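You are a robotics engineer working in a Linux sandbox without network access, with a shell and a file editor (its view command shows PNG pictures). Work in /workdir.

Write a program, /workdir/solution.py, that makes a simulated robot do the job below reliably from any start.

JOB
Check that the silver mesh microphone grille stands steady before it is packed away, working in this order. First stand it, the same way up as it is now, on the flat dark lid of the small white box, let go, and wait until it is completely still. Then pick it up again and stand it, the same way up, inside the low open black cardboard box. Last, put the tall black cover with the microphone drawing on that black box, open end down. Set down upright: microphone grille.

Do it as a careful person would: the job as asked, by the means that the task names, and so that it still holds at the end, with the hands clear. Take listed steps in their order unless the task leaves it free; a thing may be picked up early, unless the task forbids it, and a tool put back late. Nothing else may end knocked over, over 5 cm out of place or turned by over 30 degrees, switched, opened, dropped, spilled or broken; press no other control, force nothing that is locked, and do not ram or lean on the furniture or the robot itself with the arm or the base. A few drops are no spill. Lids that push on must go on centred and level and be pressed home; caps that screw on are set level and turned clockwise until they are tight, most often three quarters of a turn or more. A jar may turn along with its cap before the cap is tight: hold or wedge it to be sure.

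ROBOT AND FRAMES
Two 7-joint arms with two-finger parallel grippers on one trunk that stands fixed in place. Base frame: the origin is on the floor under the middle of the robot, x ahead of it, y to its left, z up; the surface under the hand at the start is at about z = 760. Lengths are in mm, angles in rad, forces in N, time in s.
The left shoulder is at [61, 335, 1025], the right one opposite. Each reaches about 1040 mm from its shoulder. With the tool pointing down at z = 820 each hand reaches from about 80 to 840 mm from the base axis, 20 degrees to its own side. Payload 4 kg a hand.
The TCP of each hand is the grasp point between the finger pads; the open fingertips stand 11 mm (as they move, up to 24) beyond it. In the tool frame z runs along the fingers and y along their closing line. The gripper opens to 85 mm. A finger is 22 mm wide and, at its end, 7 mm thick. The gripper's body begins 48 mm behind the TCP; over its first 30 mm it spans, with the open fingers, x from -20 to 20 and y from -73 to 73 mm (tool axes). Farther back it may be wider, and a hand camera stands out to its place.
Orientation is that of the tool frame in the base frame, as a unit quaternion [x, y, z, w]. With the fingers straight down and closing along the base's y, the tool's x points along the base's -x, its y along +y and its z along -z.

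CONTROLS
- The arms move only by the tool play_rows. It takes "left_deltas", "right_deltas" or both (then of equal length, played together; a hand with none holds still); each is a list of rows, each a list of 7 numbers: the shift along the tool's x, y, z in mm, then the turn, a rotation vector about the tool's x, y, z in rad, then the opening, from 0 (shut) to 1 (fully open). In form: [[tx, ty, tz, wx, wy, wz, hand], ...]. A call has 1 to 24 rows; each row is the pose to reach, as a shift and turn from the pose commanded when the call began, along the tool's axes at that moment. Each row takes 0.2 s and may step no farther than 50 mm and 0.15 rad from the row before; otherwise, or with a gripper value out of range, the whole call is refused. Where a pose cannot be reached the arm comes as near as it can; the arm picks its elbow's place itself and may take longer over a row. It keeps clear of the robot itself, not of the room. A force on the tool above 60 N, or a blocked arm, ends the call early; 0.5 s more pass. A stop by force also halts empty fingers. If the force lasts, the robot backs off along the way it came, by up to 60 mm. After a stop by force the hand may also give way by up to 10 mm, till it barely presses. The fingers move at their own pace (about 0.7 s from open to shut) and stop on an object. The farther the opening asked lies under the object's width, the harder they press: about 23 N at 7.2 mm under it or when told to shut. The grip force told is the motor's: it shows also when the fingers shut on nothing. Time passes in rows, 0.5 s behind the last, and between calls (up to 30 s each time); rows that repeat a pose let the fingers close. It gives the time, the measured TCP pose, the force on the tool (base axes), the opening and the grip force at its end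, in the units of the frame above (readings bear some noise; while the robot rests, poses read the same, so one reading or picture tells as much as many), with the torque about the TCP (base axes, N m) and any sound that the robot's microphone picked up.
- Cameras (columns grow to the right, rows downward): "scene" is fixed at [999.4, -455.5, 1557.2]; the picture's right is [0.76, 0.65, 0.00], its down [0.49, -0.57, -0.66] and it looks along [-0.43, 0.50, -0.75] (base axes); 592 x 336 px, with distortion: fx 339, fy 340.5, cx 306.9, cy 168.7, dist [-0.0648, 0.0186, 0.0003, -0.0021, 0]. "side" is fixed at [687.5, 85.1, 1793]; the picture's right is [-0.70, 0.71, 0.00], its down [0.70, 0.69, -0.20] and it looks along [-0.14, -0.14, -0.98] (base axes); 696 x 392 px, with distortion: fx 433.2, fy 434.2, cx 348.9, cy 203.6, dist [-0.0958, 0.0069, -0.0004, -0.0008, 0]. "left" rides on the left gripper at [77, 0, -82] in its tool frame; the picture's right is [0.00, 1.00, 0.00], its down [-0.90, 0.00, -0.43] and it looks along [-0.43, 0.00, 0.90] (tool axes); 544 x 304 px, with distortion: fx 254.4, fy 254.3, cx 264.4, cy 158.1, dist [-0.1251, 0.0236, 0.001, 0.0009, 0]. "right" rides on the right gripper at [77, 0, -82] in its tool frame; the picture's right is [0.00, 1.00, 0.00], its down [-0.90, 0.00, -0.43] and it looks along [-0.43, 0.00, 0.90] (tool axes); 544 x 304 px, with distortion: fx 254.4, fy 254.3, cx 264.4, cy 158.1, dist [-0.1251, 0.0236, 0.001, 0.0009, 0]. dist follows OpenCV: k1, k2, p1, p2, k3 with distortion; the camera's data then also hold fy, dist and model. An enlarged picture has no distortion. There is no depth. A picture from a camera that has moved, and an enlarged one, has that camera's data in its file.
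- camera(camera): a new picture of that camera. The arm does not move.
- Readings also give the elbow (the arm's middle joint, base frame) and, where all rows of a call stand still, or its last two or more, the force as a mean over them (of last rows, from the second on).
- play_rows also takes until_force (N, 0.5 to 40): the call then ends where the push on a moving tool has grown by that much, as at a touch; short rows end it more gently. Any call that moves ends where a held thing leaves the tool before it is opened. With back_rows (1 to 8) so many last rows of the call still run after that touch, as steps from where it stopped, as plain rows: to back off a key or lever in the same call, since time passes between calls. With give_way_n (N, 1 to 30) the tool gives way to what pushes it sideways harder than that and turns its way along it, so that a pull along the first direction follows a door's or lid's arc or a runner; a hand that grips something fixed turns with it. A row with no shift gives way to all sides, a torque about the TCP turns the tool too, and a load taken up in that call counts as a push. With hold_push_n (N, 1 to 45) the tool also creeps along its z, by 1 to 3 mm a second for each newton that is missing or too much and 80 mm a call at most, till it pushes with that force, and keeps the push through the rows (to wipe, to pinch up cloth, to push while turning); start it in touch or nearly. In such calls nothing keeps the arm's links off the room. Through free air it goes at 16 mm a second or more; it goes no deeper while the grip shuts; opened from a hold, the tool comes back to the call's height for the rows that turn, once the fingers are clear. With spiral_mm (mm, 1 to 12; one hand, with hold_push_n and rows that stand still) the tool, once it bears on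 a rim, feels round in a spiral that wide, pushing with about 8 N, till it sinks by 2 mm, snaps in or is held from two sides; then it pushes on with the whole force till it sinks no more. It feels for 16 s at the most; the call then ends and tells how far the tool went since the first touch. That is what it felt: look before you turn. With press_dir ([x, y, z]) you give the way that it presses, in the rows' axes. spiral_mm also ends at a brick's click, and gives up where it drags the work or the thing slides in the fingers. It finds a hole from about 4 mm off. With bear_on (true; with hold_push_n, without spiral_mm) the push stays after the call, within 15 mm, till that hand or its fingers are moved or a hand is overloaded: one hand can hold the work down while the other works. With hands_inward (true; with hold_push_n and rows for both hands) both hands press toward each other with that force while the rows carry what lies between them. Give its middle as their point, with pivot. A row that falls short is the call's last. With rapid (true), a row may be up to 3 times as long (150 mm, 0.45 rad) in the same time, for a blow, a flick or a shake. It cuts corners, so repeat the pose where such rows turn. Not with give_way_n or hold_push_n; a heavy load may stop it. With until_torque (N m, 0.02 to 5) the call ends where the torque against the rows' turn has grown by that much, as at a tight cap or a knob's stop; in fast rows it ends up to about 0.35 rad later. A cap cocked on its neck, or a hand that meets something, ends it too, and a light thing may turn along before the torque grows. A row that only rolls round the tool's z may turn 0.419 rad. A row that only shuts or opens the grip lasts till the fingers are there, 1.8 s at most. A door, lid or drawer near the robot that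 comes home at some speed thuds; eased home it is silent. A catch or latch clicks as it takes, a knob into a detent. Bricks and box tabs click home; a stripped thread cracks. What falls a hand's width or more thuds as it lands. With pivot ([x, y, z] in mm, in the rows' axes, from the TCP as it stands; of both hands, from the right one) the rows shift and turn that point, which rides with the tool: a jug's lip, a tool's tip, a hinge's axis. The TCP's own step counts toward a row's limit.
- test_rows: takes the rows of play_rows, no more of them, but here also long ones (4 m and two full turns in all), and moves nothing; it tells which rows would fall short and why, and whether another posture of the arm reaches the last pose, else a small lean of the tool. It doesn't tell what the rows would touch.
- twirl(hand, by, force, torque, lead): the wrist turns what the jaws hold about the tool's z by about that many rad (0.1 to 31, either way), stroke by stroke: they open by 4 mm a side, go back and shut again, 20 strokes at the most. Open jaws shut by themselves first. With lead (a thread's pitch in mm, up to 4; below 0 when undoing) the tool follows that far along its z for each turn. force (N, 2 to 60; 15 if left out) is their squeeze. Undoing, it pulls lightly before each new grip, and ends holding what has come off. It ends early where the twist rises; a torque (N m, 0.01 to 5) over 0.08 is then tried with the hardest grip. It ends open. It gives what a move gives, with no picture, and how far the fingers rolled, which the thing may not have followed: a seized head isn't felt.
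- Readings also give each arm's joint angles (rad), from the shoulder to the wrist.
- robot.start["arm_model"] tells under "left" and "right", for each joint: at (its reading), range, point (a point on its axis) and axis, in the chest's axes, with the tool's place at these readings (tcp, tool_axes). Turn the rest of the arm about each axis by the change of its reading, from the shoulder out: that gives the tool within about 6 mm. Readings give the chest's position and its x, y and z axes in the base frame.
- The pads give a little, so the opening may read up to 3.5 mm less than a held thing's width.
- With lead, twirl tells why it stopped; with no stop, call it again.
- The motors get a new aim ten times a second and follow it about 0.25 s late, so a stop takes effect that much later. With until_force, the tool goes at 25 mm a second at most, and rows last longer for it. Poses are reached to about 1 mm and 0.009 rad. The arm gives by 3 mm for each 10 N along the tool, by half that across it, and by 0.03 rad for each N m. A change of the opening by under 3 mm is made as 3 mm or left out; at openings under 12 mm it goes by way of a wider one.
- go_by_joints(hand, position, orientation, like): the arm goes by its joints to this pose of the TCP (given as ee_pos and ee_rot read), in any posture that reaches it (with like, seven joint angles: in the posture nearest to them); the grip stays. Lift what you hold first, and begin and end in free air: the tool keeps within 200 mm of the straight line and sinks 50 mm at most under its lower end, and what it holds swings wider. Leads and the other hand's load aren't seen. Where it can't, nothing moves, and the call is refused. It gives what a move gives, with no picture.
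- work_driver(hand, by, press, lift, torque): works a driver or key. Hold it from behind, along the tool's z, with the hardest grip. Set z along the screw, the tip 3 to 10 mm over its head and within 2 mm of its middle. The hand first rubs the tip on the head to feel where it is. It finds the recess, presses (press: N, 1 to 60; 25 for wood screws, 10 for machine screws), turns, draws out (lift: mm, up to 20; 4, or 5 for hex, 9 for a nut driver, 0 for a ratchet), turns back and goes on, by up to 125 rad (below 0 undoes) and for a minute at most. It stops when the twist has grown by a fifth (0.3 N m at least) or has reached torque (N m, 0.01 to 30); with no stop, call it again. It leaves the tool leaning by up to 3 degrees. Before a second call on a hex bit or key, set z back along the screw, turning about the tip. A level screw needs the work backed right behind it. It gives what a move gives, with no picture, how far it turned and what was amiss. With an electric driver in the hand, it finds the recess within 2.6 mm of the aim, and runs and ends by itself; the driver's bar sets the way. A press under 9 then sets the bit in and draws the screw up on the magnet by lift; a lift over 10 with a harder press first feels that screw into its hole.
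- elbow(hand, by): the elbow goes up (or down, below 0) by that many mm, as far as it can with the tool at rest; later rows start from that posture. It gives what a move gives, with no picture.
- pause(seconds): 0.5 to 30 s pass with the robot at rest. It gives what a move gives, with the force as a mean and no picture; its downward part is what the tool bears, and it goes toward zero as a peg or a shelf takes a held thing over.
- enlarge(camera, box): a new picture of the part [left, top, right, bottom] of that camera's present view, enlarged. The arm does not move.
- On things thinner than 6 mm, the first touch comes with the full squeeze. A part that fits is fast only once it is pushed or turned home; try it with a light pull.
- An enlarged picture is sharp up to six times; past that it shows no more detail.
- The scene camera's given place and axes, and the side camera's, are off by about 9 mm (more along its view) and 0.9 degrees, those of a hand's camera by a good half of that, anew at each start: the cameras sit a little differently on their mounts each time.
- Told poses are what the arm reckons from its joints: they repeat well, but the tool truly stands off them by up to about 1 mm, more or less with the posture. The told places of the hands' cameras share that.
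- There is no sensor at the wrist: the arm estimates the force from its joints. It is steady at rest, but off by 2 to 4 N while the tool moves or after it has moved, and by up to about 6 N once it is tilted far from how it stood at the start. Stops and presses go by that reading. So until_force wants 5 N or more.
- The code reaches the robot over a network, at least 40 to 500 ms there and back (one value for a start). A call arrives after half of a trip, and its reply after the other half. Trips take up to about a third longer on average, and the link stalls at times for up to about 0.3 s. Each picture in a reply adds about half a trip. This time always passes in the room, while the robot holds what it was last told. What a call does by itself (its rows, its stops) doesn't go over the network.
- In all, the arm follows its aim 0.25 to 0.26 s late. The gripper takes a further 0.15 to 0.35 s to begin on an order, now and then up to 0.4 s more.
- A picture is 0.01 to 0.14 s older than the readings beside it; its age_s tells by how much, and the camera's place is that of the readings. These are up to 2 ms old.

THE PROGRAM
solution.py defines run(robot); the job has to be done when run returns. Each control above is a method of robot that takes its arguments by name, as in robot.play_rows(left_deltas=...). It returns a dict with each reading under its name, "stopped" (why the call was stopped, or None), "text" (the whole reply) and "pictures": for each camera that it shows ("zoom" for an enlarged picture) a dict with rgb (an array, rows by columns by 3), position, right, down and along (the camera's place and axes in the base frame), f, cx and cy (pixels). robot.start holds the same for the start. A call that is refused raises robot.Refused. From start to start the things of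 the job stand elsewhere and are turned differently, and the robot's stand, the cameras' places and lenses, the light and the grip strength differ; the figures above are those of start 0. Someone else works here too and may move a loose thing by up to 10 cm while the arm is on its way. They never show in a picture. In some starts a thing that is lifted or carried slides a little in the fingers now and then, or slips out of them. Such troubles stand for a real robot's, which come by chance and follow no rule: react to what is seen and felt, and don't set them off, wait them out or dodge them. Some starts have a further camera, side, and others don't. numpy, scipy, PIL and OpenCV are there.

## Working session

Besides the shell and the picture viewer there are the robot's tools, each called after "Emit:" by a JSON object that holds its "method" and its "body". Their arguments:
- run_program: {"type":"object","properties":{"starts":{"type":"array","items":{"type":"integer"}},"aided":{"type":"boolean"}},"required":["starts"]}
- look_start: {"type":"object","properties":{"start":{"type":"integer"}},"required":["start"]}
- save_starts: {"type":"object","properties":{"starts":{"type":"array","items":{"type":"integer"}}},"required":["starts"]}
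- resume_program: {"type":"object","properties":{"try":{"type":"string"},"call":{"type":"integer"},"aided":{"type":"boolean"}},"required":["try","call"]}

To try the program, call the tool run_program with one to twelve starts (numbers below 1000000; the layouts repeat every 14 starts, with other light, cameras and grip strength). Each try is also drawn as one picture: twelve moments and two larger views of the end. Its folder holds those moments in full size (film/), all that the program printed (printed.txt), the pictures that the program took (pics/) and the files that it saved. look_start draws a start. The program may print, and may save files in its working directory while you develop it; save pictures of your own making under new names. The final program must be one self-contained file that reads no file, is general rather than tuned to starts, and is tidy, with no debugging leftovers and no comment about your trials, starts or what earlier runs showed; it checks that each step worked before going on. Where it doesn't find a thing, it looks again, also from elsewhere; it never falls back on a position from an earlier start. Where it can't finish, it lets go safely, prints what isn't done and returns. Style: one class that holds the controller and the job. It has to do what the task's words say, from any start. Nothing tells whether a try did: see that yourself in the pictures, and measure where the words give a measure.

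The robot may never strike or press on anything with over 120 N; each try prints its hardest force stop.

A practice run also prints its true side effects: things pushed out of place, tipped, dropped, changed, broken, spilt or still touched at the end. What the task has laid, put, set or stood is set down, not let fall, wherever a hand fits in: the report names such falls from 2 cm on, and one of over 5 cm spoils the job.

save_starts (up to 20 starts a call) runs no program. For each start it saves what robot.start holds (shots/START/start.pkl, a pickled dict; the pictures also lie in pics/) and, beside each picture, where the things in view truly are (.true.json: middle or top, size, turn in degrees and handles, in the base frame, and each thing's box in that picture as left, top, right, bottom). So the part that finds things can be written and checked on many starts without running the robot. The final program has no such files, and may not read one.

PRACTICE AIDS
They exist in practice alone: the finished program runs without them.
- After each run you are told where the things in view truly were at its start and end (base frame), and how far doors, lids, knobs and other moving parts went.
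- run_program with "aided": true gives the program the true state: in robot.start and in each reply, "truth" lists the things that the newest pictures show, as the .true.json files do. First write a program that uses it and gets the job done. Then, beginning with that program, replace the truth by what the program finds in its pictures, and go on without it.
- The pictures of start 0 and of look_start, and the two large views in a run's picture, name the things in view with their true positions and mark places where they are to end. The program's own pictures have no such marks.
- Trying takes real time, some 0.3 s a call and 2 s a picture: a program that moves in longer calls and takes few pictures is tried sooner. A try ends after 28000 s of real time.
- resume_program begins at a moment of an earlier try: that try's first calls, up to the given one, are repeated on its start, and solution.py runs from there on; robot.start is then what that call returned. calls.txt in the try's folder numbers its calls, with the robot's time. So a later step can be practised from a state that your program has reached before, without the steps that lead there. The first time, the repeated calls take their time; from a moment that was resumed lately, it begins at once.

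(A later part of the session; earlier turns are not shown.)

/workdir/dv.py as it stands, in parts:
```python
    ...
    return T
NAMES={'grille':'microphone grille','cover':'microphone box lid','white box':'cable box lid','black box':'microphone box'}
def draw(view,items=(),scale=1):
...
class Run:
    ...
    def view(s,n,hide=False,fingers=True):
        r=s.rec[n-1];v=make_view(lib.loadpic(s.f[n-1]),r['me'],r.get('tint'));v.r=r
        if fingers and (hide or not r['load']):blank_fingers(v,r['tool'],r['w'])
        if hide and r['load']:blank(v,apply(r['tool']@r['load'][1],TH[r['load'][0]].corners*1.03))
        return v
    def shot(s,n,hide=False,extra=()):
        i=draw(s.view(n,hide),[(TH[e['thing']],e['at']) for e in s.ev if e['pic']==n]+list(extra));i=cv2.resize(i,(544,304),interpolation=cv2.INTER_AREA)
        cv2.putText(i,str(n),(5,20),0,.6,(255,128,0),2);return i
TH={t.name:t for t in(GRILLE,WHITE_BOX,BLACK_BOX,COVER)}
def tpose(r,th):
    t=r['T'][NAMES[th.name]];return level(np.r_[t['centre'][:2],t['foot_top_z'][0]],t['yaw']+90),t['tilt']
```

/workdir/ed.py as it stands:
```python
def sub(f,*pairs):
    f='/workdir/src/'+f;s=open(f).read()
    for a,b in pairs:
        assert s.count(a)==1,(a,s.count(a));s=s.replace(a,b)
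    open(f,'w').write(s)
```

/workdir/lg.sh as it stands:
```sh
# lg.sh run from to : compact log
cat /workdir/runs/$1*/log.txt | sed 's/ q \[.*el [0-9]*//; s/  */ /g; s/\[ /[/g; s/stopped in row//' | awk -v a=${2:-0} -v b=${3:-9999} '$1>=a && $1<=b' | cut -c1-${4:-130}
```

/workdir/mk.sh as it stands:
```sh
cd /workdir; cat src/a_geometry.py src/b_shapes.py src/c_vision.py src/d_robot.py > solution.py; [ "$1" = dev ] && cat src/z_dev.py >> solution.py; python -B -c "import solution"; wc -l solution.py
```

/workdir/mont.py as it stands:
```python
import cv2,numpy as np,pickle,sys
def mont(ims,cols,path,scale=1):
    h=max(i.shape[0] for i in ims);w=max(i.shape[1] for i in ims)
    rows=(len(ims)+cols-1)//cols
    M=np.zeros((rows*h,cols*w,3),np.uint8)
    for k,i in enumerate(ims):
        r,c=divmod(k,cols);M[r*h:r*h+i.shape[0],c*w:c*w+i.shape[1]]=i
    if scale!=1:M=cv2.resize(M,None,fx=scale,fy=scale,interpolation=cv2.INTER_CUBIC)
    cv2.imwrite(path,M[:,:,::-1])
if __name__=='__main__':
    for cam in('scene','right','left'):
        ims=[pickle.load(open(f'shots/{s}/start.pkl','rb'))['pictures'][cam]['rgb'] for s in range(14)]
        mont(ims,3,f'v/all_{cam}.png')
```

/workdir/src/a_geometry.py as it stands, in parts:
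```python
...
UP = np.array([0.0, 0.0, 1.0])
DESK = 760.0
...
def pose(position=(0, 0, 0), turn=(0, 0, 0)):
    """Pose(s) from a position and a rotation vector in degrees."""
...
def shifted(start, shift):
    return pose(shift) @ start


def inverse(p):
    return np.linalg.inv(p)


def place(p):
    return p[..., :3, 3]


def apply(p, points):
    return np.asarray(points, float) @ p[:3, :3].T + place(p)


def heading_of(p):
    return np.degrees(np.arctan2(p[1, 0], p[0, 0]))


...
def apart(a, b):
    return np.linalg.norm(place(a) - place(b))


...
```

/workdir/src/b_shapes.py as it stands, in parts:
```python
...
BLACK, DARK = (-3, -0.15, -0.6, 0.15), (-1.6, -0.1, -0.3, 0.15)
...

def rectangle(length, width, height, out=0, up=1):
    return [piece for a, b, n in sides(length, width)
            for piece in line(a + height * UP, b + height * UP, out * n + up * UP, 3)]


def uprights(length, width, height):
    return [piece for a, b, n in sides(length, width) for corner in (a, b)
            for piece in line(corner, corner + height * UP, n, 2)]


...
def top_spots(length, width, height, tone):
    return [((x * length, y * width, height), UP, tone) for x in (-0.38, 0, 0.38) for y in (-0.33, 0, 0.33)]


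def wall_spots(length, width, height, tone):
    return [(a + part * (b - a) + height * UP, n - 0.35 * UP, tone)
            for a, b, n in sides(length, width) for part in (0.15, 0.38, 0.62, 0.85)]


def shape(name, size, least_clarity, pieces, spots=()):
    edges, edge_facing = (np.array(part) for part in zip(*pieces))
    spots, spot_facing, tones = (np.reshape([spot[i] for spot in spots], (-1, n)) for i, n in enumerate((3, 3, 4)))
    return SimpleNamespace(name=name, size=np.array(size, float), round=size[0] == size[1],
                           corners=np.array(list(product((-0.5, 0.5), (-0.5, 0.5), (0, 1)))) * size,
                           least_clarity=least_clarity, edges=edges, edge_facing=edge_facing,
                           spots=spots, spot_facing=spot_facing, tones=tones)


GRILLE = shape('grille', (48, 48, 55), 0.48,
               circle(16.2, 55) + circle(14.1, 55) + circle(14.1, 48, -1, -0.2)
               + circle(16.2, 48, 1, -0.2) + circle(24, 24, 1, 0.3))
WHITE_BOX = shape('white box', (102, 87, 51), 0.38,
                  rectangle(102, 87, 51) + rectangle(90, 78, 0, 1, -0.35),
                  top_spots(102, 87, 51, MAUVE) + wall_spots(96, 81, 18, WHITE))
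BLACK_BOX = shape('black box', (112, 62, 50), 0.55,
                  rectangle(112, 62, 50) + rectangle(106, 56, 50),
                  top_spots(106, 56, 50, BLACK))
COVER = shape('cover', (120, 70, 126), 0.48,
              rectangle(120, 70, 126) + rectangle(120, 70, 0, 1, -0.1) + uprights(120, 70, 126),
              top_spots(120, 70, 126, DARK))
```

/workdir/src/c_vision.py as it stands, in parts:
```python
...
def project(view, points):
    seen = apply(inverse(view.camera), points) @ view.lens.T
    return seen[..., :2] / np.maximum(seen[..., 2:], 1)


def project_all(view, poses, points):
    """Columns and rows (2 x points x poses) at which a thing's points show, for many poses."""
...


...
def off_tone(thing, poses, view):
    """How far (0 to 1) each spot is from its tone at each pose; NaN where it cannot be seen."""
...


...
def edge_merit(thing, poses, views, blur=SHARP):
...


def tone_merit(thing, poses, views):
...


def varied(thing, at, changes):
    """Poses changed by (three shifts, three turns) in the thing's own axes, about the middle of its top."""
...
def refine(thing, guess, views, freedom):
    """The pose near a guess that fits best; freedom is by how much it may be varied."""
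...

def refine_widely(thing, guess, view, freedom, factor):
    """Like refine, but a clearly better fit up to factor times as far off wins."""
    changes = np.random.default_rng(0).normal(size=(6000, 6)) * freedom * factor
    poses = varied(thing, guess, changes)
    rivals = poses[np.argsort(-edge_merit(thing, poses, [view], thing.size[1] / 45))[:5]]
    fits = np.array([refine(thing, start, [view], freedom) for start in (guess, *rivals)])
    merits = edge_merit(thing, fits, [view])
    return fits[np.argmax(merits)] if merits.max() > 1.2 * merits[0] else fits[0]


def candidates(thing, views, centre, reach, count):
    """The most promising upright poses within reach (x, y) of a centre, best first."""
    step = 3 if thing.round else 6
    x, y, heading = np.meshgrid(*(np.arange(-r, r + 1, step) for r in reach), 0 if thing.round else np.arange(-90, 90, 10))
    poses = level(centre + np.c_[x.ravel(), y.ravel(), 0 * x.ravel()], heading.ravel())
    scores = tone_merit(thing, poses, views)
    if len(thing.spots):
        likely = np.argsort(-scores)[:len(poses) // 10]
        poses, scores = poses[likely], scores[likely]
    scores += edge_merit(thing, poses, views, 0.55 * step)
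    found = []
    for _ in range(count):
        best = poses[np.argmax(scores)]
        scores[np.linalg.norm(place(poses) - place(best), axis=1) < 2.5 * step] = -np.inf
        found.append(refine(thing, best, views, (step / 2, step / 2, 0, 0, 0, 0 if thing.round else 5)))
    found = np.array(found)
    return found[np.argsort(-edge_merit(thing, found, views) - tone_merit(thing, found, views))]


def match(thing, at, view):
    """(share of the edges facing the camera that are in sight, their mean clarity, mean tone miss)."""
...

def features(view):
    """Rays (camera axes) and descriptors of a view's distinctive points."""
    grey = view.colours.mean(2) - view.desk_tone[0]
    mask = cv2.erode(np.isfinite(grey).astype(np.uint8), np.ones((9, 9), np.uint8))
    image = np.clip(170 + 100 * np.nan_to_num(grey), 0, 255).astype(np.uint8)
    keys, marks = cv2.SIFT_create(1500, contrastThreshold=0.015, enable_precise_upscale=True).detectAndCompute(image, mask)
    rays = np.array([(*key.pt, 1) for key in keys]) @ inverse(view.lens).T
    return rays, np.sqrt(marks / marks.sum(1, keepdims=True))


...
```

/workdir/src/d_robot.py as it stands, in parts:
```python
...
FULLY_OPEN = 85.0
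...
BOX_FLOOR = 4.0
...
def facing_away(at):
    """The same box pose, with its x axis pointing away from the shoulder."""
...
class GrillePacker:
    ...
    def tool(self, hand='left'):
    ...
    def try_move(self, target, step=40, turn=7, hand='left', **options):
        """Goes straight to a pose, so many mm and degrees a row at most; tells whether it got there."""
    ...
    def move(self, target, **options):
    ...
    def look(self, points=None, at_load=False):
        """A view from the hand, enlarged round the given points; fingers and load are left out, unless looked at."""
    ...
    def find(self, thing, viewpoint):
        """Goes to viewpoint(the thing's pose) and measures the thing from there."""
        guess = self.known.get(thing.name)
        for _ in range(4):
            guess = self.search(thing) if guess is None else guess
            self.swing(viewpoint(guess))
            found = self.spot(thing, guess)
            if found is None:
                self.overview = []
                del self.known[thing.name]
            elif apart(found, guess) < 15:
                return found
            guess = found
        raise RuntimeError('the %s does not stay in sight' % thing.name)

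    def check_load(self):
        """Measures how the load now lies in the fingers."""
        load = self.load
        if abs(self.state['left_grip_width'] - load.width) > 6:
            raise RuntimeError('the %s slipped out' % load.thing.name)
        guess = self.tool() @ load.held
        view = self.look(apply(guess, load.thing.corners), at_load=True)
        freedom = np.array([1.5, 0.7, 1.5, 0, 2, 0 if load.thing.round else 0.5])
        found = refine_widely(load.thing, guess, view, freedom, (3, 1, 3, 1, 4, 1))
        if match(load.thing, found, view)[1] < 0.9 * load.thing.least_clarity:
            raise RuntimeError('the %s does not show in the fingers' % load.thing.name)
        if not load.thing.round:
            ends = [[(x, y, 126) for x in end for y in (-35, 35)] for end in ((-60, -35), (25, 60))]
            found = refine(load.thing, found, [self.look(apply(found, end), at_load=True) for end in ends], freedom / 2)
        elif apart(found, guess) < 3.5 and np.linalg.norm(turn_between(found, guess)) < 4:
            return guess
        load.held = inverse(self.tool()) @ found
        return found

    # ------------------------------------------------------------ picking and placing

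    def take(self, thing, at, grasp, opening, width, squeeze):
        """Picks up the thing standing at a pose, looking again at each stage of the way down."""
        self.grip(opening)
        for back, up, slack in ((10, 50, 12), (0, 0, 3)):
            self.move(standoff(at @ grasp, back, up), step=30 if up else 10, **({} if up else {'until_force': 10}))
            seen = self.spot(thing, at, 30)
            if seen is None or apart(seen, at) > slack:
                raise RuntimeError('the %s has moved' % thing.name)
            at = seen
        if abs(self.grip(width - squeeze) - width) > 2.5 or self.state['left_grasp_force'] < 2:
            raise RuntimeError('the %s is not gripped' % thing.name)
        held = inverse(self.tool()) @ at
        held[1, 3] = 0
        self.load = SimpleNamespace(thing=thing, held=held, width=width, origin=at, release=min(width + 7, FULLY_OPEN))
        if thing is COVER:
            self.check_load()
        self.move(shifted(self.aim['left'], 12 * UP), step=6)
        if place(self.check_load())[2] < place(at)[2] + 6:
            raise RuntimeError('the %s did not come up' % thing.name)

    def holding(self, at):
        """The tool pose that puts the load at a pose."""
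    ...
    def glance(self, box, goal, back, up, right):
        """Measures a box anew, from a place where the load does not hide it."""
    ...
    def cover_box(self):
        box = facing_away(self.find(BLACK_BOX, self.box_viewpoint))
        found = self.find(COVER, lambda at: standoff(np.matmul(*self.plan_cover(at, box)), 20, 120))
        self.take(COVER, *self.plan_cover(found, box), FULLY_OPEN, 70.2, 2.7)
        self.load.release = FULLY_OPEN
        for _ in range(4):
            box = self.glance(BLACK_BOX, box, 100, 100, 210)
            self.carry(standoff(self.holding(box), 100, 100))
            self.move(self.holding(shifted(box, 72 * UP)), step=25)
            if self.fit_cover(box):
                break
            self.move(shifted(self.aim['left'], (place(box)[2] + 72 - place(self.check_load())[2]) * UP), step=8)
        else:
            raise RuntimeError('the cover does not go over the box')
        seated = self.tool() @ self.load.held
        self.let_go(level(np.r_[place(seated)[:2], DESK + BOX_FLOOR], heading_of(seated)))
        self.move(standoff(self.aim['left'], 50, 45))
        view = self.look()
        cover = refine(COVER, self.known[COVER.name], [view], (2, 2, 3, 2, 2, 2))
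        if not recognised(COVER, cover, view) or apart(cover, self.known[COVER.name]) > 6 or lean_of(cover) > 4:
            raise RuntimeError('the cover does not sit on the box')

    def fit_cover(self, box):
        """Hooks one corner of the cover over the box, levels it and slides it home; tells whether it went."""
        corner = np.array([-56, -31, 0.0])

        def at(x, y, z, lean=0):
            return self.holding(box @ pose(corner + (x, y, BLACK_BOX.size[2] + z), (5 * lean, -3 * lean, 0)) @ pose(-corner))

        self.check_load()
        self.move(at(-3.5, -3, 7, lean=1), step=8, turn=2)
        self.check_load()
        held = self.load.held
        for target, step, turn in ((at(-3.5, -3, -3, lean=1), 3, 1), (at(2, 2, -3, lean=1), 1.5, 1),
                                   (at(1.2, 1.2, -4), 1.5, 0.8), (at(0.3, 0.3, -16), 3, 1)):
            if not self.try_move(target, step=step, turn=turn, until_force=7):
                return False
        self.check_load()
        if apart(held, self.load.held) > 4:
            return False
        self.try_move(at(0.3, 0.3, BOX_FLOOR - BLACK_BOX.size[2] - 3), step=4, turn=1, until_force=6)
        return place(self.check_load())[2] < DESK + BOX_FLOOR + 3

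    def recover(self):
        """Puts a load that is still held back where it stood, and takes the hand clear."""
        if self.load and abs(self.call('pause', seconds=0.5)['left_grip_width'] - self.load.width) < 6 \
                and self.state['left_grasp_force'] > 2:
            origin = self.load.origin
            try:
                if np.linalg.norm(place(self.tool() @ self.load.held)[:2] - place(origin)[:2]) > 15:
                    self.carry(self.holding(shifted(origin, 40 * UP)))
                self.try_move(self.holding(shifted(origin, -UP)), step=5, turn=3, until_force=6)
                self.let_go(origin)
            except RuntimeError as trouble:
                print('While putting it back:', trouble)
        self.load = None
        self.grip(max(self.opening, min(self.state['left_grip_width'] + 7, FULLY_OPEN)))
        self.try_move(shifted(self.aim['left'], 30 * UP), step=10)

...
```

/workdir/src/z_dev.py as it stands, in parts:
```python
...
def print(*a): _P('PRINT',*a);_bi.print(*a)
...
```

```bash
cd /workdir && cat > t5.py <<'E'
from dv import *
R=Run('015_start15');R2=Run('015_start18')
def s(r,n):
    v=r.view(n,hide=True);p=tpose(r.rec[n-1],BLACK_BOX)[0];p=refine(BLACK_BOX,p,[v],(1.5,1.5,0,0,0,1))
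    print(n,place(p),match(BLACK_BOX,p,v),[round(float(edge_merit(BLACK_BOX,p[None],[v],b)[0]),2) for b in(.5,1,2,3.3)],tone_merit(BLACK_BOX,p[None],[v]),off_tone(BLACK_BOX,p[None],v).T)
    c=candidates(BLACK_BOX,[v],place(p),(120,120),6)
    for q in c[:3]:print('   ',place(q),round(heading_of(q)),[round(float(edge_merit(BLACK_BOX,q[None],[v],b)[0]),2) for b in(.5,1,2,3.3)],tone_merit(BLACK_BOX,q[None],[v]))
    i=draw(v,[(BLACK_BOX,c[0])],2);u=project(v,place(p)+40*UP)*2;x,y=int(max(u[0]-272,0)),int(max(u[1]-152,0));return i[y:y+304,x:x+544]
mont([s(R,72),s(R2,50)],2,'v/a.png')
E
python t5.py
```

```text
72 [889.92 -46.53 760.  ] (np.float64(1.0), np.float32(0.6685017), np.float64(0.4444444444444444)) [8.84, 8.84, 8.5, 7.33] [-1.75] [[1. 1. 0. 0. 1. 1. 0. 0. 0.]]
    [920.54 -32.46 760.  ] 66 [3.87, 3.87, 4.57, 4.61] [2.25]
    [907.22  -3.05 760.  ] 0 [2.25, 2.25, 3.51, 4.21] [2.25]
    [903.42 -39.76 760.  ] 69 [3.42, 3.42, 5.15, 5.82] [1.01]
50 [942.3  -45.99 760.  ] (np.float64(1.0), np.float32(0.68526673), np.float64(0.12789162529839407)) [9.25, 9.67, 8.66, 8.22] [1.1] [[0.   0.7  0.   0.   0.45 0.   0.   0.   0.  ]]
    [942.32 -46.03 760.  ] -26 [9.24, 9.68, 8.64, 8.22] [1.11]
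    [930.18 -39.89 760.  ] -24 [6.27, 7.02, 8.27, 8.78] [2.25]
    [937.87 -54.86 760.  ] -24 [6.05, 6.64, 7.34, 7.32] [-0.3]
```

View /workdir/v/a.png

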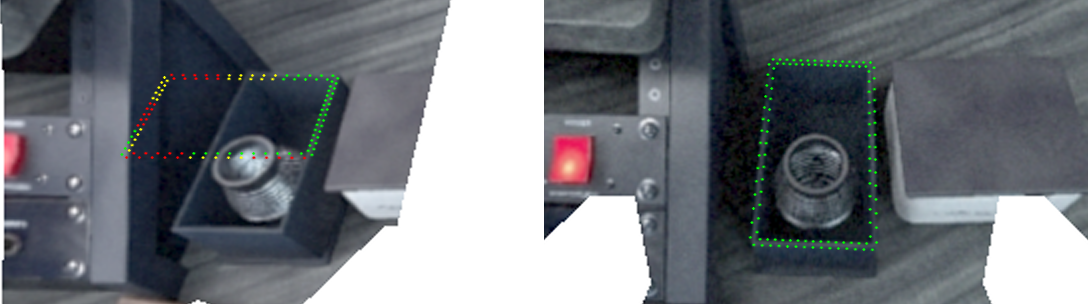

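```bash
cd /workdir && python - <<'E'
from ed import sub
sub('c_vision.py',
("""    scores += edge_merit(thing, poses, views, 0.55 * step)
    found = []
""","""    scores += edge_merit(thing, poses, views, 0.55 * step)
    nudges = np.unique(list(product((-1, 0, 1), repeat=6)) * freedom * 2 / 3, axis=0)
    poses = varied(thing, poses[np.argsort(-scores)[:400], None], nudges).reshape(-1, 4, 4)
    scores = tone_merit(thing, poses, views) + edge_merit(thing, poses, views, 0.2 * step)
    found = []
"""),
("""        found.append(refine(thing, best, views, (step / 2, step / 2, 0, 0, 0, 0 if thing.round else 5)))
""","""        found.append(refine(thing, best, views, freedom / 2))
"""),
("""    step = 3 if thing.round else 6
""","""    step = 3 if thing.round else 6
    freedom = np.array([step / 2, step / 2, 0, 0, 0, 0 if thing.round else 5])
"""),
("< 2.5 * step] = -np.inf","< 1.5 * step] = -np.inf"))
sub('b_shapes.py',
("""def wall_spots(length, width, height, tone):
    return [(a + part * (b - a) + height * UP, n - 0.35 * UP, tone)""","""def wall_spots(length, width, height, tone, out=1):
    return [(a + part * (b - a) + height * UP, out * n - 0.35 * UP, tone)"""),
("top_spots(106, 56, 50, BLACK))","wall_spots(112, 62, 35, BLACK) + wall_spots(106, 56, 35, BLACK, -1))"))
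E
cat > b1.py <<'E'
from dv import *
import sys
rng=np.random.default_rng(1);res={};t0=time.time()
for name in sys.argv[2:]:
  R=Run(name);seen=set()
  for n,f in enumerate(R.f,1):
    if 'zoom' in f or n<7:continue
    r=R.rec[n-1];key=tuple(np.round(place(r['tool'])/25))+(bool(r['load']),tuple(np.round(np.array(r['T'].get('microphone grille',{'centre':[0]})['centre'])/30)))
    if key in seen:continue
    seen.add(key);v=R.view(n,hide=True)
    for th in TH.values():
        if sys.argv[1]!='all' and not th.name.startswith(sys.argv[1]):continue
        if NAMES[th.name] not in r['T'] or (r['load'] and r['load'][0]==th.name):continue
        p=tpose(r,th)[0]
        if th is WHITE_BOX:p[2,3]=760
        if apart(p,v.camera)>520 or match(th,p,v)[0]<.55 or (inverse(v.camera)@p)[2,3]<50:continue
        c=candidates(th,[v],place(p)+np.r_[rng.uniform(-80,80,2),0],(120,120),6)
        ok=[apart(q,p)<7 and (th.round or abs((heading_of(q)-heading_of(p)+90)%180-90)<6) for q in c]
        k=ok.index(True) if any(ok) else 9
        res.setdefault(th.name,[]).append(k)
        if k>0:print(name,n,th.name,'rank',k,'d %.0f'%apart(p,v.camera),np.array(match(th,refine(th,p,[v],(1.5,1.5,0,0,0,1)),v)),np.array(match(th,c[0],v)))
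print({k:(len(v),int(np.sum(np.array(v)==0))) for k,v in res.items()},time.time()-t0)
E
(python b1.py all 015_start15 012_start0 > o1.txt &  python b1.py all 015_start18 > o2.txt; wait); cat o1.txt o2.txt; head -30 t3.py | cut -c1-200
```

```text
015_start15 8 white box rank 9 d 440 [1.   0.48 0.08] [1.   0.64 0.  ]
015_start15 14 white box rank 9 d 308 [1.   0.37 0.16] [1.   0.49 0.  ]
015_start15 27 white box rank 9 d 314 [0.8  0.49 0.17] [0.73 0.6  0.  ]
015_start15 33 white box rank 9 d 257 [0.92 0.3  0.23] [0.75 0.58 0.14]
015_start15 37 white box rank 9 d 327 [0.83 0.3  0.21] [1.   0.48 0.14]
015_start15 39 white box rank 9 d 311 [1.   0.36 0.01] [1.   0.5  0.11]
015_start15 50 white box rank 9 d 327 [0.92 0.27 0.  ] [1.   0.52 0.  ]
012_start0 8 white box rank 9 d 449 [1.   0.49 0.13] [1.   0.66 0.  ]
012_start0 14 white box rank 9 d 315 [1.   0.22 0.  ] [1.  0.5 0. ]
012_start0 25 white box rank 9 d 349 [0.8  0.27 0.09] [0.8  0.45 0.  ]
012_start0 30 white box rank 3 d 265 [0.83 0.37 0.06] [0.83 0.53 0.05]
012_start0 36 white box rank 9 d 332 [0.83 0.29 0.15] [0.73 0.47 0.05]
012_start0 38 white box rank 9 d 380 [1.   0.48 0.04] [1.   0.58 0.09]
012_start0 40 white box rank 9 d 284 [0.25 0.35 0.29] [0.42 0.71 0.23]
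012_start0 46 white box rank 9 d 302 [0.83 0.39 0.33] [0.92 0.51 0.  ]
012_start0 88 white box rank 9 d 303 [1.   0.27 0.  ] [0.83 0.49 0.  ]
012_start0 102 white box rank 9 d 310 [0.8  0.37 0.22] [0.67 0.53 0.  ]
{'white box': (17, 0), 'black box': (10, 10), 'grille': (21, 21), 'cover': (10, 10)} 16.508255004882812
015_start18 14 white box rank 9 d 322 [1.   0.35 0.  ] [1.   0.49 0.  ]
015_start18 14 black box rank 1 d 327 [0.67 0.61 0.  ] [0.92 0.47 0.  ]
015_start18 28 white box rank 9 d 270 [0.92 0.42 0.12] [0.75 0.49 0.03]
015_start18 32 white box rank 9 d 339 [0.83 0.35 0.29] [0.83 0.47 0.07]
015_start18 36 white box rank 9 d 290 [0.42 0.33 0.26] [0.5  0.36 0.05]
015_start18 45 white box rank 9 d 340 [0.83 0.31 0.  ] [1.  0.5 0. ]
015_start18 57 white box rank 9 d 481 [1.   0.52 0.04] [1.   0.65 0.  ]
015_start18 74 white box rank 9 d 487 [1.   0.49 0.06] [1.  0.6 0. ]
015_start18 91 white box rank 9 d 485 [1.   0.51 0.26] [1.   0.64 0.  ]
{'grille': (15, 15), 'cover': (10, 10), 'white box': (9, 1), 'black box': (7, 6)} 13.322946310043335
from dv import *
rng=np.random.default_rng(0)
for r,k in (('006_start2',2),('006_start8',8),('006_start1',1),('006_start4',4),('004_start0',0),('011_start0',0)):
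    fs=sorted(glob.glob(f'runs/{r}/pics/*left.png'))
    T=truth(k);b=np.array(T['microphone box']['centre'][:2]+[760.]);w=level(b+(-25,-93,0),-112)
    v=lv(fs[0]);ref=np.nanmedian(blurred(v,2.)@[.5,-1,.5]);o=[]
    for a in (fs[1:]+sorted(glob.glob(f'runs/{r}/pics/*zoom.png')))[:40]:
        v=lv(a);px=project_all(v,w[None],WHITE_BOX.spots[:9]);c=sample(blurred(v,2.),px)[:,0]
        if not np.isfinite(c).all():continue
        P=place(w)+np.c_[rng.uniform(90,160,60),rng.uniform(-90,-20,60),np.zeros(60)]
        d=sample(blurred(v,2.),project_all(v,pose()[None],P))[:,0]@[.5,-1,.5]-ref
        o.append('%.3f/%.3f'%(np.median(c@[.5,-1,.5])-ref,np.nanmedian(d)))
    print(r,'%.3f'%ref,*o[:12])
```

```bash
cd /workdir && sed -i "s/t\['yaw'\]+90),t\['tilt'\]/t['yaw']+(0 if th is WHITE_BOX else 90)),t['tilt']/" dv.py && python b1.py white 015_start15 012_start0 015_start18; grep "load cover" runs/015_start15/log.txt | sed 's/  */ /g' | head -9| cut -c1-140;  grep "load cover" runs/015_start18/log.txt | sed 's/  */ /g' | head -9| cut -c1-140
```

```text
015_start15 39 white box rank 2 d 311 [1.   0.5  0.11] [1.   0.43 0.01]
015_start18 34 white box rank 1 d 322 [1.   0.54 0.09] [1.   0.49 0.  ]
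{'white box': (24, 22)} 5.825936555862427
128 166.8 load cover pic 65 [ 487.4 -243.6 759. ] err [ 0.4 0.4 -1. 0.3 0. 0. ] shift [ 1.9 -0.7 -1. ] [ 0. -0. 0.3]
132 168.4 load cover pic 68 [ 486.9 -243.2 770.7] err [ 0.1 0.9 -1.3 0.1 0.2 0. ] shift [-0.2 0.4 0.2] [ 0. -0.2 -0.2]
137 174.5 load cover pic 71 [ 713. -194.6 858.6] err [ 1.5 -0.6 -2.4 0.5 0.5 0. ] shift [ 0. -0.8 -1.5] [-0. 0.4 -0.1]
170 213.8 load cover pic 86 [ 488.5 -241.4 758.7] err [-0.4 1. -1.3 0.4 0.4 0. ] shift [ 2.4 -0.7 -1.3] [-0. -0.4 0.5]
174 215.4 load cover pic 89 [ 488.9 -241.6 770.1] err [-0. 0.7 -1.9 0.3 0.3 0. ] shift [0. 0.4 0. ] [ 0. -0. -0.1]
179 221.5 load cover pic 92 [ 712.1 -194.1 859.3] err [ 1.2 -0.1 -2.7 0.3 0.1 0. ] shift [-0.6 -0.3 -0.3] [-0. 0.2 -0.1]
212 260.6 load cover pic 107 [ 490.1 -238.7 758.9] err [ 0.1 0.3 -1.1 0.5 0. 0. ] shift [ 1.8 -0.4 -1.1] [-0. -0. 0.3]
216 262.3 load cover pic 110 [ 490.5 -238.5 769.8] err [ 0.5 0.6 -1.2 0.3 0.1 0. ] shift [0.4 0.3 0. ] [-0. -0.1 -0.2]
221 268.0 load cover pic 113 [ 714.8 -194. 859.3] err [ 1. -0.1 -2.7 -0.1 0.2 0. ] shift [-0.6 -0.4 -1.7] [0. 0.4 0. ]
313 532.4 load cover pic 186 [ 542. -156.3 758.6] err [-0.8 -1.4 -1.4 0. 0.2 0. ] shift [-0.1 -0.5 -1.4] [-0. 0.2 -0. ]
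317 535.1 load cover pic 189 [ 541.7 -156.7 769.9] err [-1.1 -0.8 -1.1 0.2 0.2 0. ] shift [-0.1 0.4 0.1] [-0. -0.1 0.3]
322 540.9 load cover pic 192 [ 763.6 -194.3 860.2] err [-0.6 -1.6 -0.8 -0.4 0.3 0. ] shift [ 0.1 -0.8 0.7] [ 0. -0.1 -0. ]
329 549.2 load cover pic 197 [944.6 -46.5 831.8] err [ 0.4 -1.7 -1.2 0.4 2.1 0. ] shift [ 3.3 0.2 -0.4] [ 0. -1.9 0.5]
333 553.0 load cover pic 200 [933.8 -45.6 822.2] err [-0.7 -1. -1. -0.4 5.1 5. ] shift [-3.3 0.6 -0.3] [ 0. 1.7 -0.3]
342 566.7 load cover pic 203 [945.8 -50.6 806.2] err [ 0.1 -3.1 -1.8 -0. 1.6 2. ] shift [ 1.7 -0.8 -0.2] [-0. -0.5 0.4]
350 577.4 load cover pic 206 [ 761.9 -193. 862.7] err [-1.8 -2.3 -1.3 -0.4 0.4 1. ] shift [-1.2 0.7 2.2] [-0. 0.5 -0.2]
383 623.7 load cover pic 221 [ 542.2 -155.2 758.8] err [-1.7 -1.3 -1.2 -0.4 0.1 0. ] shift [-0.1 -0.1 -1.2] [-0. 0.1 0.1]
387 626.6 load cover pic 224 [ 542.6 -155.4 770.2] err [-0.2 -0.5 -1.8 -0.3 0.2 0. ] shift [ 0.3 -0.3 -0.1] [-0. -0.1 -0.1]
```

```bash
cd /workdir && sh lg.sh 015_start18 322 356 150; cat > t5.py <<'E'
from dv import *
R=Run('015_start18')
e=lambda n:[(COVER,[x for x in R.ev if x['pic']==n][0]['at'])]
mont([R.shot(195,extra=e(197)),R.shot(196,extra=e(197)),R.shot(197),R.shot(200)],2,'v/a.png')
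E
python t5.py
```

```text
322 540.9 load cover pic 192 [763.6 -194.3 860.2] err [-0.6 -1.6 -0.8 -0.4 0.3 0. ] shift [0.1 -0.8 0.7] [0. -0.1 -0. ]
324 540.9 see black box pic 194 [941.2 -46.8 760. ] err [-1.8 -1.8 0. -0.2 0. 0. ] m 1.00 0.70 0.35
325 546.6 play [814.7 10.5 973.5] az -24 t 55 F [-2.6, 0.8, 0.1] w 70.0 9.0 
326 549.2 play [906. -27.9 944.6] az -25 t 55 F [-3.2, -1.7, 0.6] w 70.0 8.9 
329 549.2 load cover pic 197 [944.6 -46.5 831.8] err [0.4 -1.7 -1.2 0.4 2.1 0. ] shift [3.3 0.2 -0.4] [0. -1.9 0.5]
330 553.0 play [892.6 -36.5 934.4] az -32 t 56 F [-2.6, 0.3, 1.2] w 70.0 8.5 
333 553.0 load cover pic 200 [933.8 -45.6 822.2] err [-0.7 -1. -1. -0.4 5.1 5. ] shift [-3.3 0.6 -0.3] [0. 1.7 -0.3]
334 556.9 play [892.3 -36.9 923.8] az -32 t 58 F [-2.8, -0.8, 1.3] w 70.0 8.8 
335 558.8 play [898.4 -35.9 923.7] az -33 t 58 F [-3.0, -0.8, 0.6] w 70.0 8.3 
336 561.3 play [908.5 -28.9 922.1] az -25 t 55 F [-4.4, -1.2, 3.9] w 70.0 8.9 
337 563.1 paus [908.3 -29.2 921.8] az -25 t 55 F [-3.7, -1.1, 4.5] w 70.0 8.7 
338 564.9 play [907.5 -31.8 919.2] az -26 t 56 F [-4.9, -1.0, 10.9] w 70.4 10.5 
339 566.7 paus [907.6 -31.7 919.1] az -25 t 56 F [-4.4, -1.6, 10.9] w 70.4 10.5 
342 566.7 load cover pic 203 [945.8 -50.6 806.2] err [0.1 -3.1 -1.8 -0. 1.6 2. ] shift [1.7 -0.8 -0.2] [-0. -0.5 0.4]
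343 570.1 play [907.3 -29.7 932.4] az -25 t 55 F [-3.1, -1.0, -0.9] w 70.4 9.6 
344 571.9 paus [907.2 -29.9 932.6] az -25 t 55 F [-2.9, -1.1, -0.8] w 70.4 10.0 
345 573.1 play [907.8 -31.5 945. ] az -26 t 55 F [-3.5, -0.7, 0.1] w 70.4 9.7 
346 574.3 play [907.4 -31.7 973.5] az -25 t 56 F [-2.1, -1.1, -0.1] w 70.4 9.5 
347 577.4 play [727.2 -176.1 974.4] az -25 t 54 F [-3.2, -0.8, 0.3] w 70.4 9.6 
350 577.4 load cover pic 206 [761.9 -193. 862.7] err [-1.8 -2.3 -1.3 -0.4 0.4 1. ] shift [-1.2 0.7 2.2] [-0. 0.5 -0.2]
352 577.4 NOT black box pic 208 [973.8 -32.6 760. ] err [29.8 10.4 0. 1. 0. 0. ] m 1.00 0.40 0.00
353 577.4 NOT black box pic 209 [1009.1 -3.4 760. ] err [65.1 39.6 0. 24.3 0. 0. ] m 1.00 0.33 0.00
354 577.4 NOT black box pic 210 [955.7 -40.6 760. ] err [11.7 2.4 0. 2.9 0. 0. ] m 1.00 0.36 0.18
354 577.4 PRINT Setback: the black box is gone from its place
355 582.4 paus [727.2 -176. 974.3] az -25 t 54 F [-2.9, -0.8, 0.5] w 70.4 9.6 
356 585.6 play [507.3 -141.2 974.3] az -23 t 55 F [-1.7, -0.1, 0.4] w 70.4 9.8 
```

View /workdir/v/a.png

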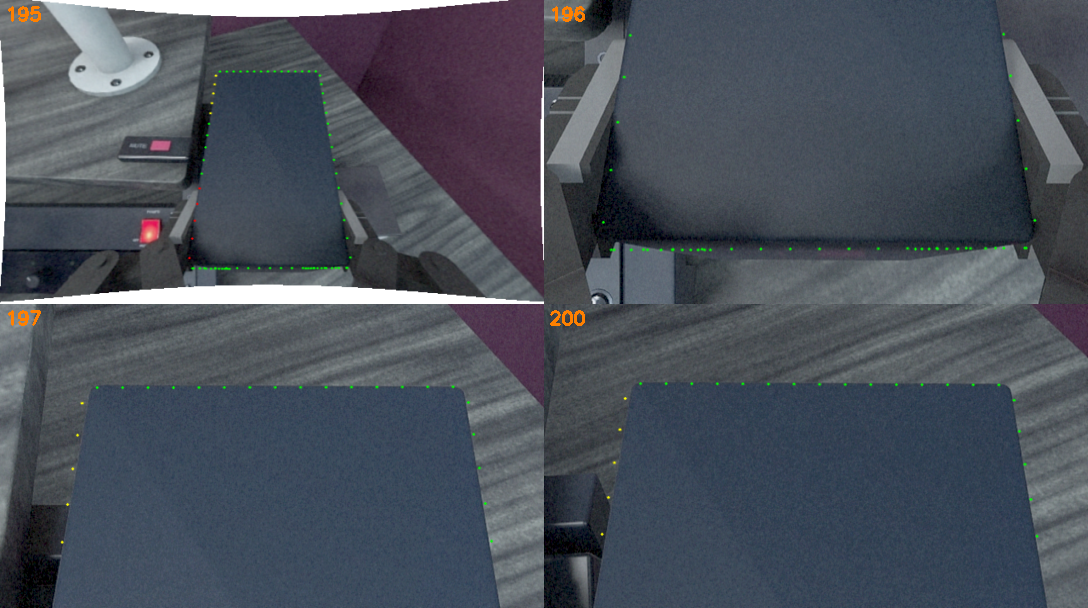

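```bash
cd /workdir && python - <<'E'
from ed import sub
sub('b_shapes.py',
("def rectangle(length, width, height, out=0, up=1):","def rectangle(length, width, height, out=0, up=1, pieces=3):"),
("out * n + up * UP, 3)]","out * n + up * UP, pieces)]"),
("corner + height * UP, n, 2)]","corner + height * UP, n - 0.25 * UP, 2)]"),
("rectangle(120, 70, 126) + rectangle(120, 70, 0, 1, -0.1)","rectangle(119.4, 69.3, 126, pieces=6) + rectangle(120, 70, 0, 1, -0.2)"))
E
cat > t6.py <<'E'
from dv import *
fr=np.array([.75,.35,.75,0,1,.25])
for L,W in((120,70),(119.4,69.3),(118.6,69.0),(119.2,68.8)):
  C=shape('cover',(120,70,126),.48,rectangle(L,W,126,pieces=6))
  print(L,W)
  for name in('015_start15','015_start18'):
    R=Run(name);o=[]
    for e in R.ev:
        if e['where']==['load'] and e['thing']=='cover':
            n=e['pic'];vs=[R.view(k,fingers=False) for k in(n-1,n)];r=R.rec[n-1]
            f=refine(C,e['at'],vs,fr*1.5);f=refine(C,f,vs,fr/2)
            t=r['T'][NAMES['cover']];err=apply(f,(0,0,63))-t['centre']
            rel=inverse(r['tool'])@f
            if t['tilt']==0:o.append(np.r_[f[:3,:3].T@err,np.degrees(np.arcsin(f[2,0])),match(C,f,vs[0])[1],match(C,f,vs[1])[1]])
    o=np.array(o);print('  ',name,len(o),o.mean(0),o.std(0)[:4],np.abs(o[:,3]).max().round(2))
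E
python t6.py
```

```text
120 70
   015_start15 15 [ 0.33  0.02 -2.09  0.11  0.64  0.78] [0.75 0.29 0.56 0.5 ] 0.94
   015_start18 13 [-0.49 -1.28 -0.95  0.86  0.71  0.71] [0.55 0.39 0.43 0.41] 1.51
119.4 69.3
   015_start15 15 [-0.13  0.02 -1.39 -0.12  0.64  0.79] [0.7  0.24 0.53 0.46] 0.81
   015_start18 13 [-1.03 -1.33 -0.2   0.77  0.72  0.73] [0.92 0.43 0.6  0.61] 2.1
118.6 69.0
   015_start15 15 [-0.37  0.02 -0.96  0.05  0.64  0.79] [0.85 0.26 0.57 0.59] 0.99
   015_start18 13 [-1.1  -1.31  0.17  0.94  0.72  0.73] [1.17 0.43 0.74 0.88] 2.71
119.2 68.8
   015_start15 15 [-0.63 -0.02 -0.85 -0.34  0.64  0.79] [0.77 0.23 0.57 0.43] 1.04
   015_start18 13 [-1.57 -1.38  0.49  0.39  0.72  0.75] [0.81 0.41 0.37 0.49] 1.83
```

```bash
cd /workdir && cat > t6.py <<'E'
from dv import *
fr=np.array([.75,.35,.75,0,1,.25])
full=rectangle(119.4,69.3,126,pieces=6)
RS={n:Run(n) for n in('015_start15','015_start18')}
for nm,pc in(('full',full),('nonear',full[:12]+full[18:]),('nonear-far5',full[:11]+full[19:]),('near mid',full[:12]+full[14:16]+full[18:])):
  C=shape('cover',(120,70,126),.48,pc)
  for name,R in RS.items():
    o=[];ref=None
    for e in R.ev:
        if e['where']==['load'] and e['thing']=='cover':
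            n=e['pic'];vs=[R.view(k,fingers=False) for k in(n-1,n)];r=R.rec[n-1]
            f=refine(C,e['at'],vs,fr*1.5);f=refine(C,f,vs,fr/2)
            rel=inverse(r['tool'])@f
            if place(f)[2]<763:ref=rel;o.append('|%.1f %.1f|'%(place(f)[2]-760,np.degrees(np.arcsin(f[2,0]))))
            else:d=place(inverse(ref)@rel);o.append('%.1f,%.1f'%(d[0],d[2]))
    print(nm,name[-2:],*o)
E
python t6.py
```

```text
full 15 |-1.1 0.3| -0.2,0.2 -1.7,-0.4 |-1.0 0.4| -1.2,0.6 0.7,-0.7 |-1.0 -0.5| 0.4,0.2 -1.0,-0.6 |-1.1 0.3| -1.0,0.8 -1.9,-0.2 |-1.1 0.3| -0.2,0.4 -1.9,-0.1
full 18 |-0.2 0.3| 0.3,0.0 1.0,0.5 4.1,-0.4 1.2,-0.9 1.2,-0.7 0.6,1.7 |0.4 0.4| 0.7,-0.5 1.4,-1.2 0.7,-0.6 0.9,-0.1 3.3,-1.6 0.6,-0.3 0.1,-0.8 |0.3 0.3| 0.7,-0.0 0.9,0.2
nonear 15 |-1.3 -0.1| -1.4,0.6 -1.5,-0.4 |-0.4 -0.5| 0.2,0.1 0.2,-0.8 |-1.0 -0.6| 0.5,0.1 -1.0,-0.6 |-1.0 -0.8| -0.0,0.4 -0.9,-0.6 |-1.4 -0.1| -0.2,0.3 -2.0,0.2
nonear 18 |-0.5 -0.5| -0.0,-0.1 0.5,0.4 3.5,-0.2 0.5,-0.8 -2.1,1.1 1.1,0.8 |-0.1 -0.5| 0.4,0.0 0.1,-0.7 2.2,-1.4 -0.2,0.4 0.3,-0.0 -0.0,-0.0 0.5,-1.4 |-0.5 -1.0| 1.0,-0.1 0.6,0.4
nonear-far5 15 |-1.0 -0.8| -0.2,0.8 -1.1,-0.6 |-0.7 -0.8| 0.2,-0.1 -0.6,-0.2 |-0.7 0.1| 0.2,0.2 -1.0,-1.6 |-0.9 -0.5| 0.1,0.3 -0.9,-1.2 |-0.9 -0.7| -0.0,0.3 -0.9,-0.4
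nonear-far5 18 |-0.9 -1.0| 0.6,-0.2 0.2,0.7 3.3,0.0 0.1,-0.3 0.9,-0.1 1.0,1.2 |-0.4 -0.7| 0.4,0.1 0.3,-0.7 2.1,-1.2 -0.4,0.7 0.9,-0.5 0.6,-0.4 -0.2,-0.9 |-0.9 -1.3| 0.4,0.7 0.6,0.8
near mid 15 |-1.2 0.2| -0.4,0.3 -1.5,-0.5 |-0.4 -0.1| -0.0,0.0 -0.4,-0.3 |-1.0 -0.6| 0.4,0.2 -0.6,-1.1 |-1.1 0.3| -1.1,0.8 -1.8,-0.4 |-1.2 0.2| -0.2,0.4 -1.4,-0.6
near mid 18 |-0.4 -0.4| 0.1,0.1 0.0,0.8 3.7,-0.3 0.3,-0.5 -1.9,1.1 0.9,1.5 |0.1 -0.3| 0.5,-0.2 0.2,-0.9 2.7,-1.4 0.1,0.3 3.2,-1.4 -0.0,0.0 0.2,-0.8 |0.0 -0.3| 0.6,0.1 0.6,0.6
```

```bash
cd /workdir && cat > t6.py <<'E'
from dv import *
for name in('015_start15','015_start18'):
  R=Run(name)
  for th in(GRILLE,COVER):
    fr=np.array([1.5,.7,1.5,0,2,0 if th.round else .5]);o=[];ref=None;last=-9
    for e in R.ev:
        if e['where']==['load'] and e['thing']==th.name:
            n=e['pic'];vs=[R.view(k,fingers=False) for k in((n,) if th.round else (n-2,n-1,n))];r=R.rec[n-1]
            f=refine(th,e['at'],vs,fr);f=refine(th,f,vs,fr/2)
            new=(place(f)[2]<763) if not th.round else (ref is None or abs(r['w']-w0)>5)
            if new:
                ref=inverse(r['tool'])@f;w0=r['w']
                g=[r['tool']@p@ref for p in(pose((0,0,1.5)),pose((1.5,0,0)),pose(turn=(0,1 if th is COVER else 3,0)))]
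                o.append('|%s|'%np.round(edge_merit(th,np.array(g),vs)/edge_merit(th,f[None],vs),2))
            else:
                m=edge_merit(th,np.array([r['tool']@ref,f]),vs);o.append('%.2f'%(m[0]/m[1]))
    print(name[-2:],th.name,*o)
E
python t6.py
```

```text
15 grille |[0.61 0.35 0.4 ]| 0.70 0.84 0.84 0.94 0.93 |[0.44 0.19 0.27]| 0.84 0.99 0.94
15 cover |[0.87 0.26 0.53]| 0.91 0.72 |[0.7  0.32 0.65]| 0.94 0.92 |[0.81 0.33 0.66]| 0.93 0.74 |[0.82 0.32 0.65]| 0.98 0.75 |[0.86 0.38 0.67]| 0.94 0.83
18 grille |[0.72 0.28 0.7 ]| 0.89 0.88 0.79 |[0.4  0.14 0.24]| 0.51 0.84 0.97
18 cover |[0.9  0.5  0.77]| 0.91 0.85 0.78 0.90 0.89 0.54 |[0.89 0.43 0.71]| 0.97 0.91 0.98 0.90 0.94 0.94 0.88 |[0.9  0.51 0.8 ]| 0.69 0.69
```

```bash
cd /workdir && python - <<'E'
s=open('t6.py').read()
s=s.replace("m=edge_merit(th,np.array([r['tool']@ref,f]),vs);o.append('%.2f'%(m[0]/m[1]))","""v=vs[0];P=np.array([r['tool']@ref,f]);pts=th.edges[:,2][th.edges[:,2,2]>40];px=project_all(v,P,pts);d=np.linalg.norm(px[...,0]-px[...,1],axis=0)/v.lens[0,0]*np.linalg.norm(apply(f,pts)-place(v.camera),axis=1);o.append('%.1f(%.1f)'%(d.max(),apart(*P)))""").replace("o.append('|%s|'%np.round(edge_merit(th,np.array(g),vs)/edge_merit(th,f[None],vs),2))","o.append('|')").replace("pts=th.edges[:,2][th.edges[:,2,2]>40]","pts=th.edges[:24,2]")
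open('t6.py','w').write(s)
E
python t6.py
```

```text
15 grille | 0.8(1.0) 0.6(0.6) 0.6(1.0) 0.3(1.4) 0.5(0.6) | 0.5(3.0) 0.1(0.3) 0.4(1.7)
15 cover | 0.7(0.4) 1.3(1.8) | 0.7(1.1) 0.7(1.6) | 1.1(1.4) 1.3(0.7) | 0.4(0.3) 1.1(1.8) | 0.5(0.4) 0.9(1.5)
18 grille | 0.4(0.4) 0.7(2.0) 0.4(2.2) | 1.0(1.3) 0.6(0.7) 0.3(1.9)
18 cover | 0.8(0.4) 0.8(0.8) 1.0(1.2) 0.7(0.8) 0.7(2.1) 1.9(1.7) | 0.4(0.5) 0.6(0.5) 0.4(0.8) 0.6(0.7) 0.6(0.6) 0.5(0.6) 0.7(1.0) | 1.2(1.3) 1.3(1.4)
```

```bash
cd /workdir && python - <<'E'
from ed import sub
import re
sub('b_shapes.py',
("def shape(name, size, least_clarity, pieces, spots=()):","def shape(name, size, least_clarity, pieces, spots=(), details=()):"),
("least_clarity=least_clarity, edges=edges,","least_clarity=least_clarity, details=details, edges=edges,"),
("              top_spots(120, 70, 126, DARK))","""              top_spots(120, 70, 126, DARK),
              [list(product(end, (-35, 35), [126])) for end in ((-60, -35), (25, 60))])"""))
sub('c_vision.py',
("def refine_widely(thing, guess, view, freedom, factor):","def refine_widely(thing, guess, views, freedom, factor):"),
("edge_merit(thing, poses, [view], thing.size[1] / 45)","edge_merit(thing, poses, views[:1], thing.size[1] / 45)"),
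("refine(thing, start, [view], freedom) for","refine(thing, start, views, freedom) for"),
("merits = edge_merit(thing, fits, [view])","merits = edge_merit(thing, fits, views)"),
("def features(view):",'''def shift_in_view(thing, a, b, view):
    """By how much, across the line of sight, a thing's top differs between two poses."""
    top = thing.edges[thing.edges[..., 2] == thing.size[2]]
    pixels = np.linalg.norm(project(view, apply(a, top)) - project(view, apply(b, top)), axis=1)
    return np.max(pixels * np.linalg.norm(apply(a, top) - place(view.camera), axis=1)) / view.lens[0, 0]


def features(view):'''))
s=open('src/d_robot.py').read()
a=s.index("    def check_load(self):");b=s.index("    # ------------------------------------------------------------ picking")
s=s[:a]+'''    def fit_load(self, thing, guess):
        """Close views of a thing in the fingers, and the pose that fits them best."""
        views = [self.look(apply(guess, part), at_load=True) for part in (thing.corners, *thing.details)]
        freedom = np.array([1.5, 0.7, 1.5, 0, 2, 0 if thing.round else 0.5])
        found = refine_widely(thing, guess, views, freedom, (3, 1, 3, 1, 4, 1))
        if match(thing, found, views[0])[1] < 0.9 * thing.least_clarity:
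            raise RuntimeError('the %s does not show in the fingers' % thing.name)
        return views, refine(thing, found, views, freedom / 2)

    def check_load(self):
        """Tells where the load is, allowing for any slide in the fingers since it was taken."""
        load = self.load
        for _ in range(2):
            if abs(self.state['left_grip_width'] - load.width) > 6:
                raise RuntimeError('the %s slipped out' % load.thing.name)
            guess = self.tool() @ load.held @ load.fit_bias
            views, found = self.fit_load(load.thing, guess)
            if shift_in_view(load.thing, guess, found, views[0]) < 1.5:
                break
            load.held = inverse(self.tool()) @ found @ inverse(load.fit_bias)
        return self.tool() @ load.held

'''+s[b:]
a=s.index("        held = inverse(self.tool()) @ at\n");b=s.index("        self.move(shifted(self.aim['left'], 12 * UP), step=6)")
s=s[:a]+'''        at = shifted(at, -place(inverse(self.tool()) @ at)[1] * self.tool()[:3, 1])
        views, fit = self.fit_load(thing, at)
        at = refine(thing, at, views, (1.5, 0.7, 0, 0, 0, 0 if thing.round else 0.5))
        self.load = SimpleNamespace(thing=thing, held=inverse(self.tool()) @ at, fit_bias=inverse(at) @ fit,
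                                    width=width, origin=at, release=min(width + 7, FULLY_OPEN))
'''+s[b:]
a=s.index("    def fit_cover(self, box):");b=s.index("    def recover(self):")
s=s[:a]+'''    def fit_cover(self, box):
        """Hooks the leaning cover over a corner of the box, levels it and slides it home; tells whether it went."""
        corner = np.array([-56, -31, 0.0])

        def at(x, y, z, roll=0, pitch=0):
            return self.holding(box @ pose(corner + (x, y, BLACK_BOX.size[2] + z), (roll, -pitch, 0)) @ pose(-corner))

        self.move(at(-4, -3, 9, 7, 4), step=8, turn=2)
        self.check_load()
        held = self.load.held
        for stage in ((-4, -3, -5, 7, 4), (3, -3, -5, 7, 4), (2.5, -3, -5, 7), (2.5, 3, -5, 7), (2.2, 2.4, -5), (2, 2, -16)):
            if not self.try_move(at(*stage), step=2.5, turn=1, until_force=7):
                return False
        self.check_load()
        if apart(held, self.load.held) > 4:
            return False
        self.try_move(at(2, 2, BOX_FLOOR - BLACK_BOX.size[2] - 4), step=4, turn=1, until_force=6)
        return place(self.check_load())[2] < DESK + BOX_FLOOR + 3

'''+s[b:]
s=s.replace('''        for _ in range(4):
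            box = self.glance(BLACK_BOX, box, 100, 100, 210)
''','''        for tries in range(4):
            seen = self.glance(BLACK_BOX, box, 100, 100, 210)
            if tries or apart(seen, box) > 4:
                box = facing_away(seen)
''').replace('''            self.move(self.holding(shifted(box, 72 * UP)), step=25)
''','''            self.check_load()
            self.move(self.holding(shifted(box, 72 * UP)), step=25)
''')
open('src/d_robot.py','w').write(s)
E
sh mk.sh dev
```

```text
925 solution.py
```

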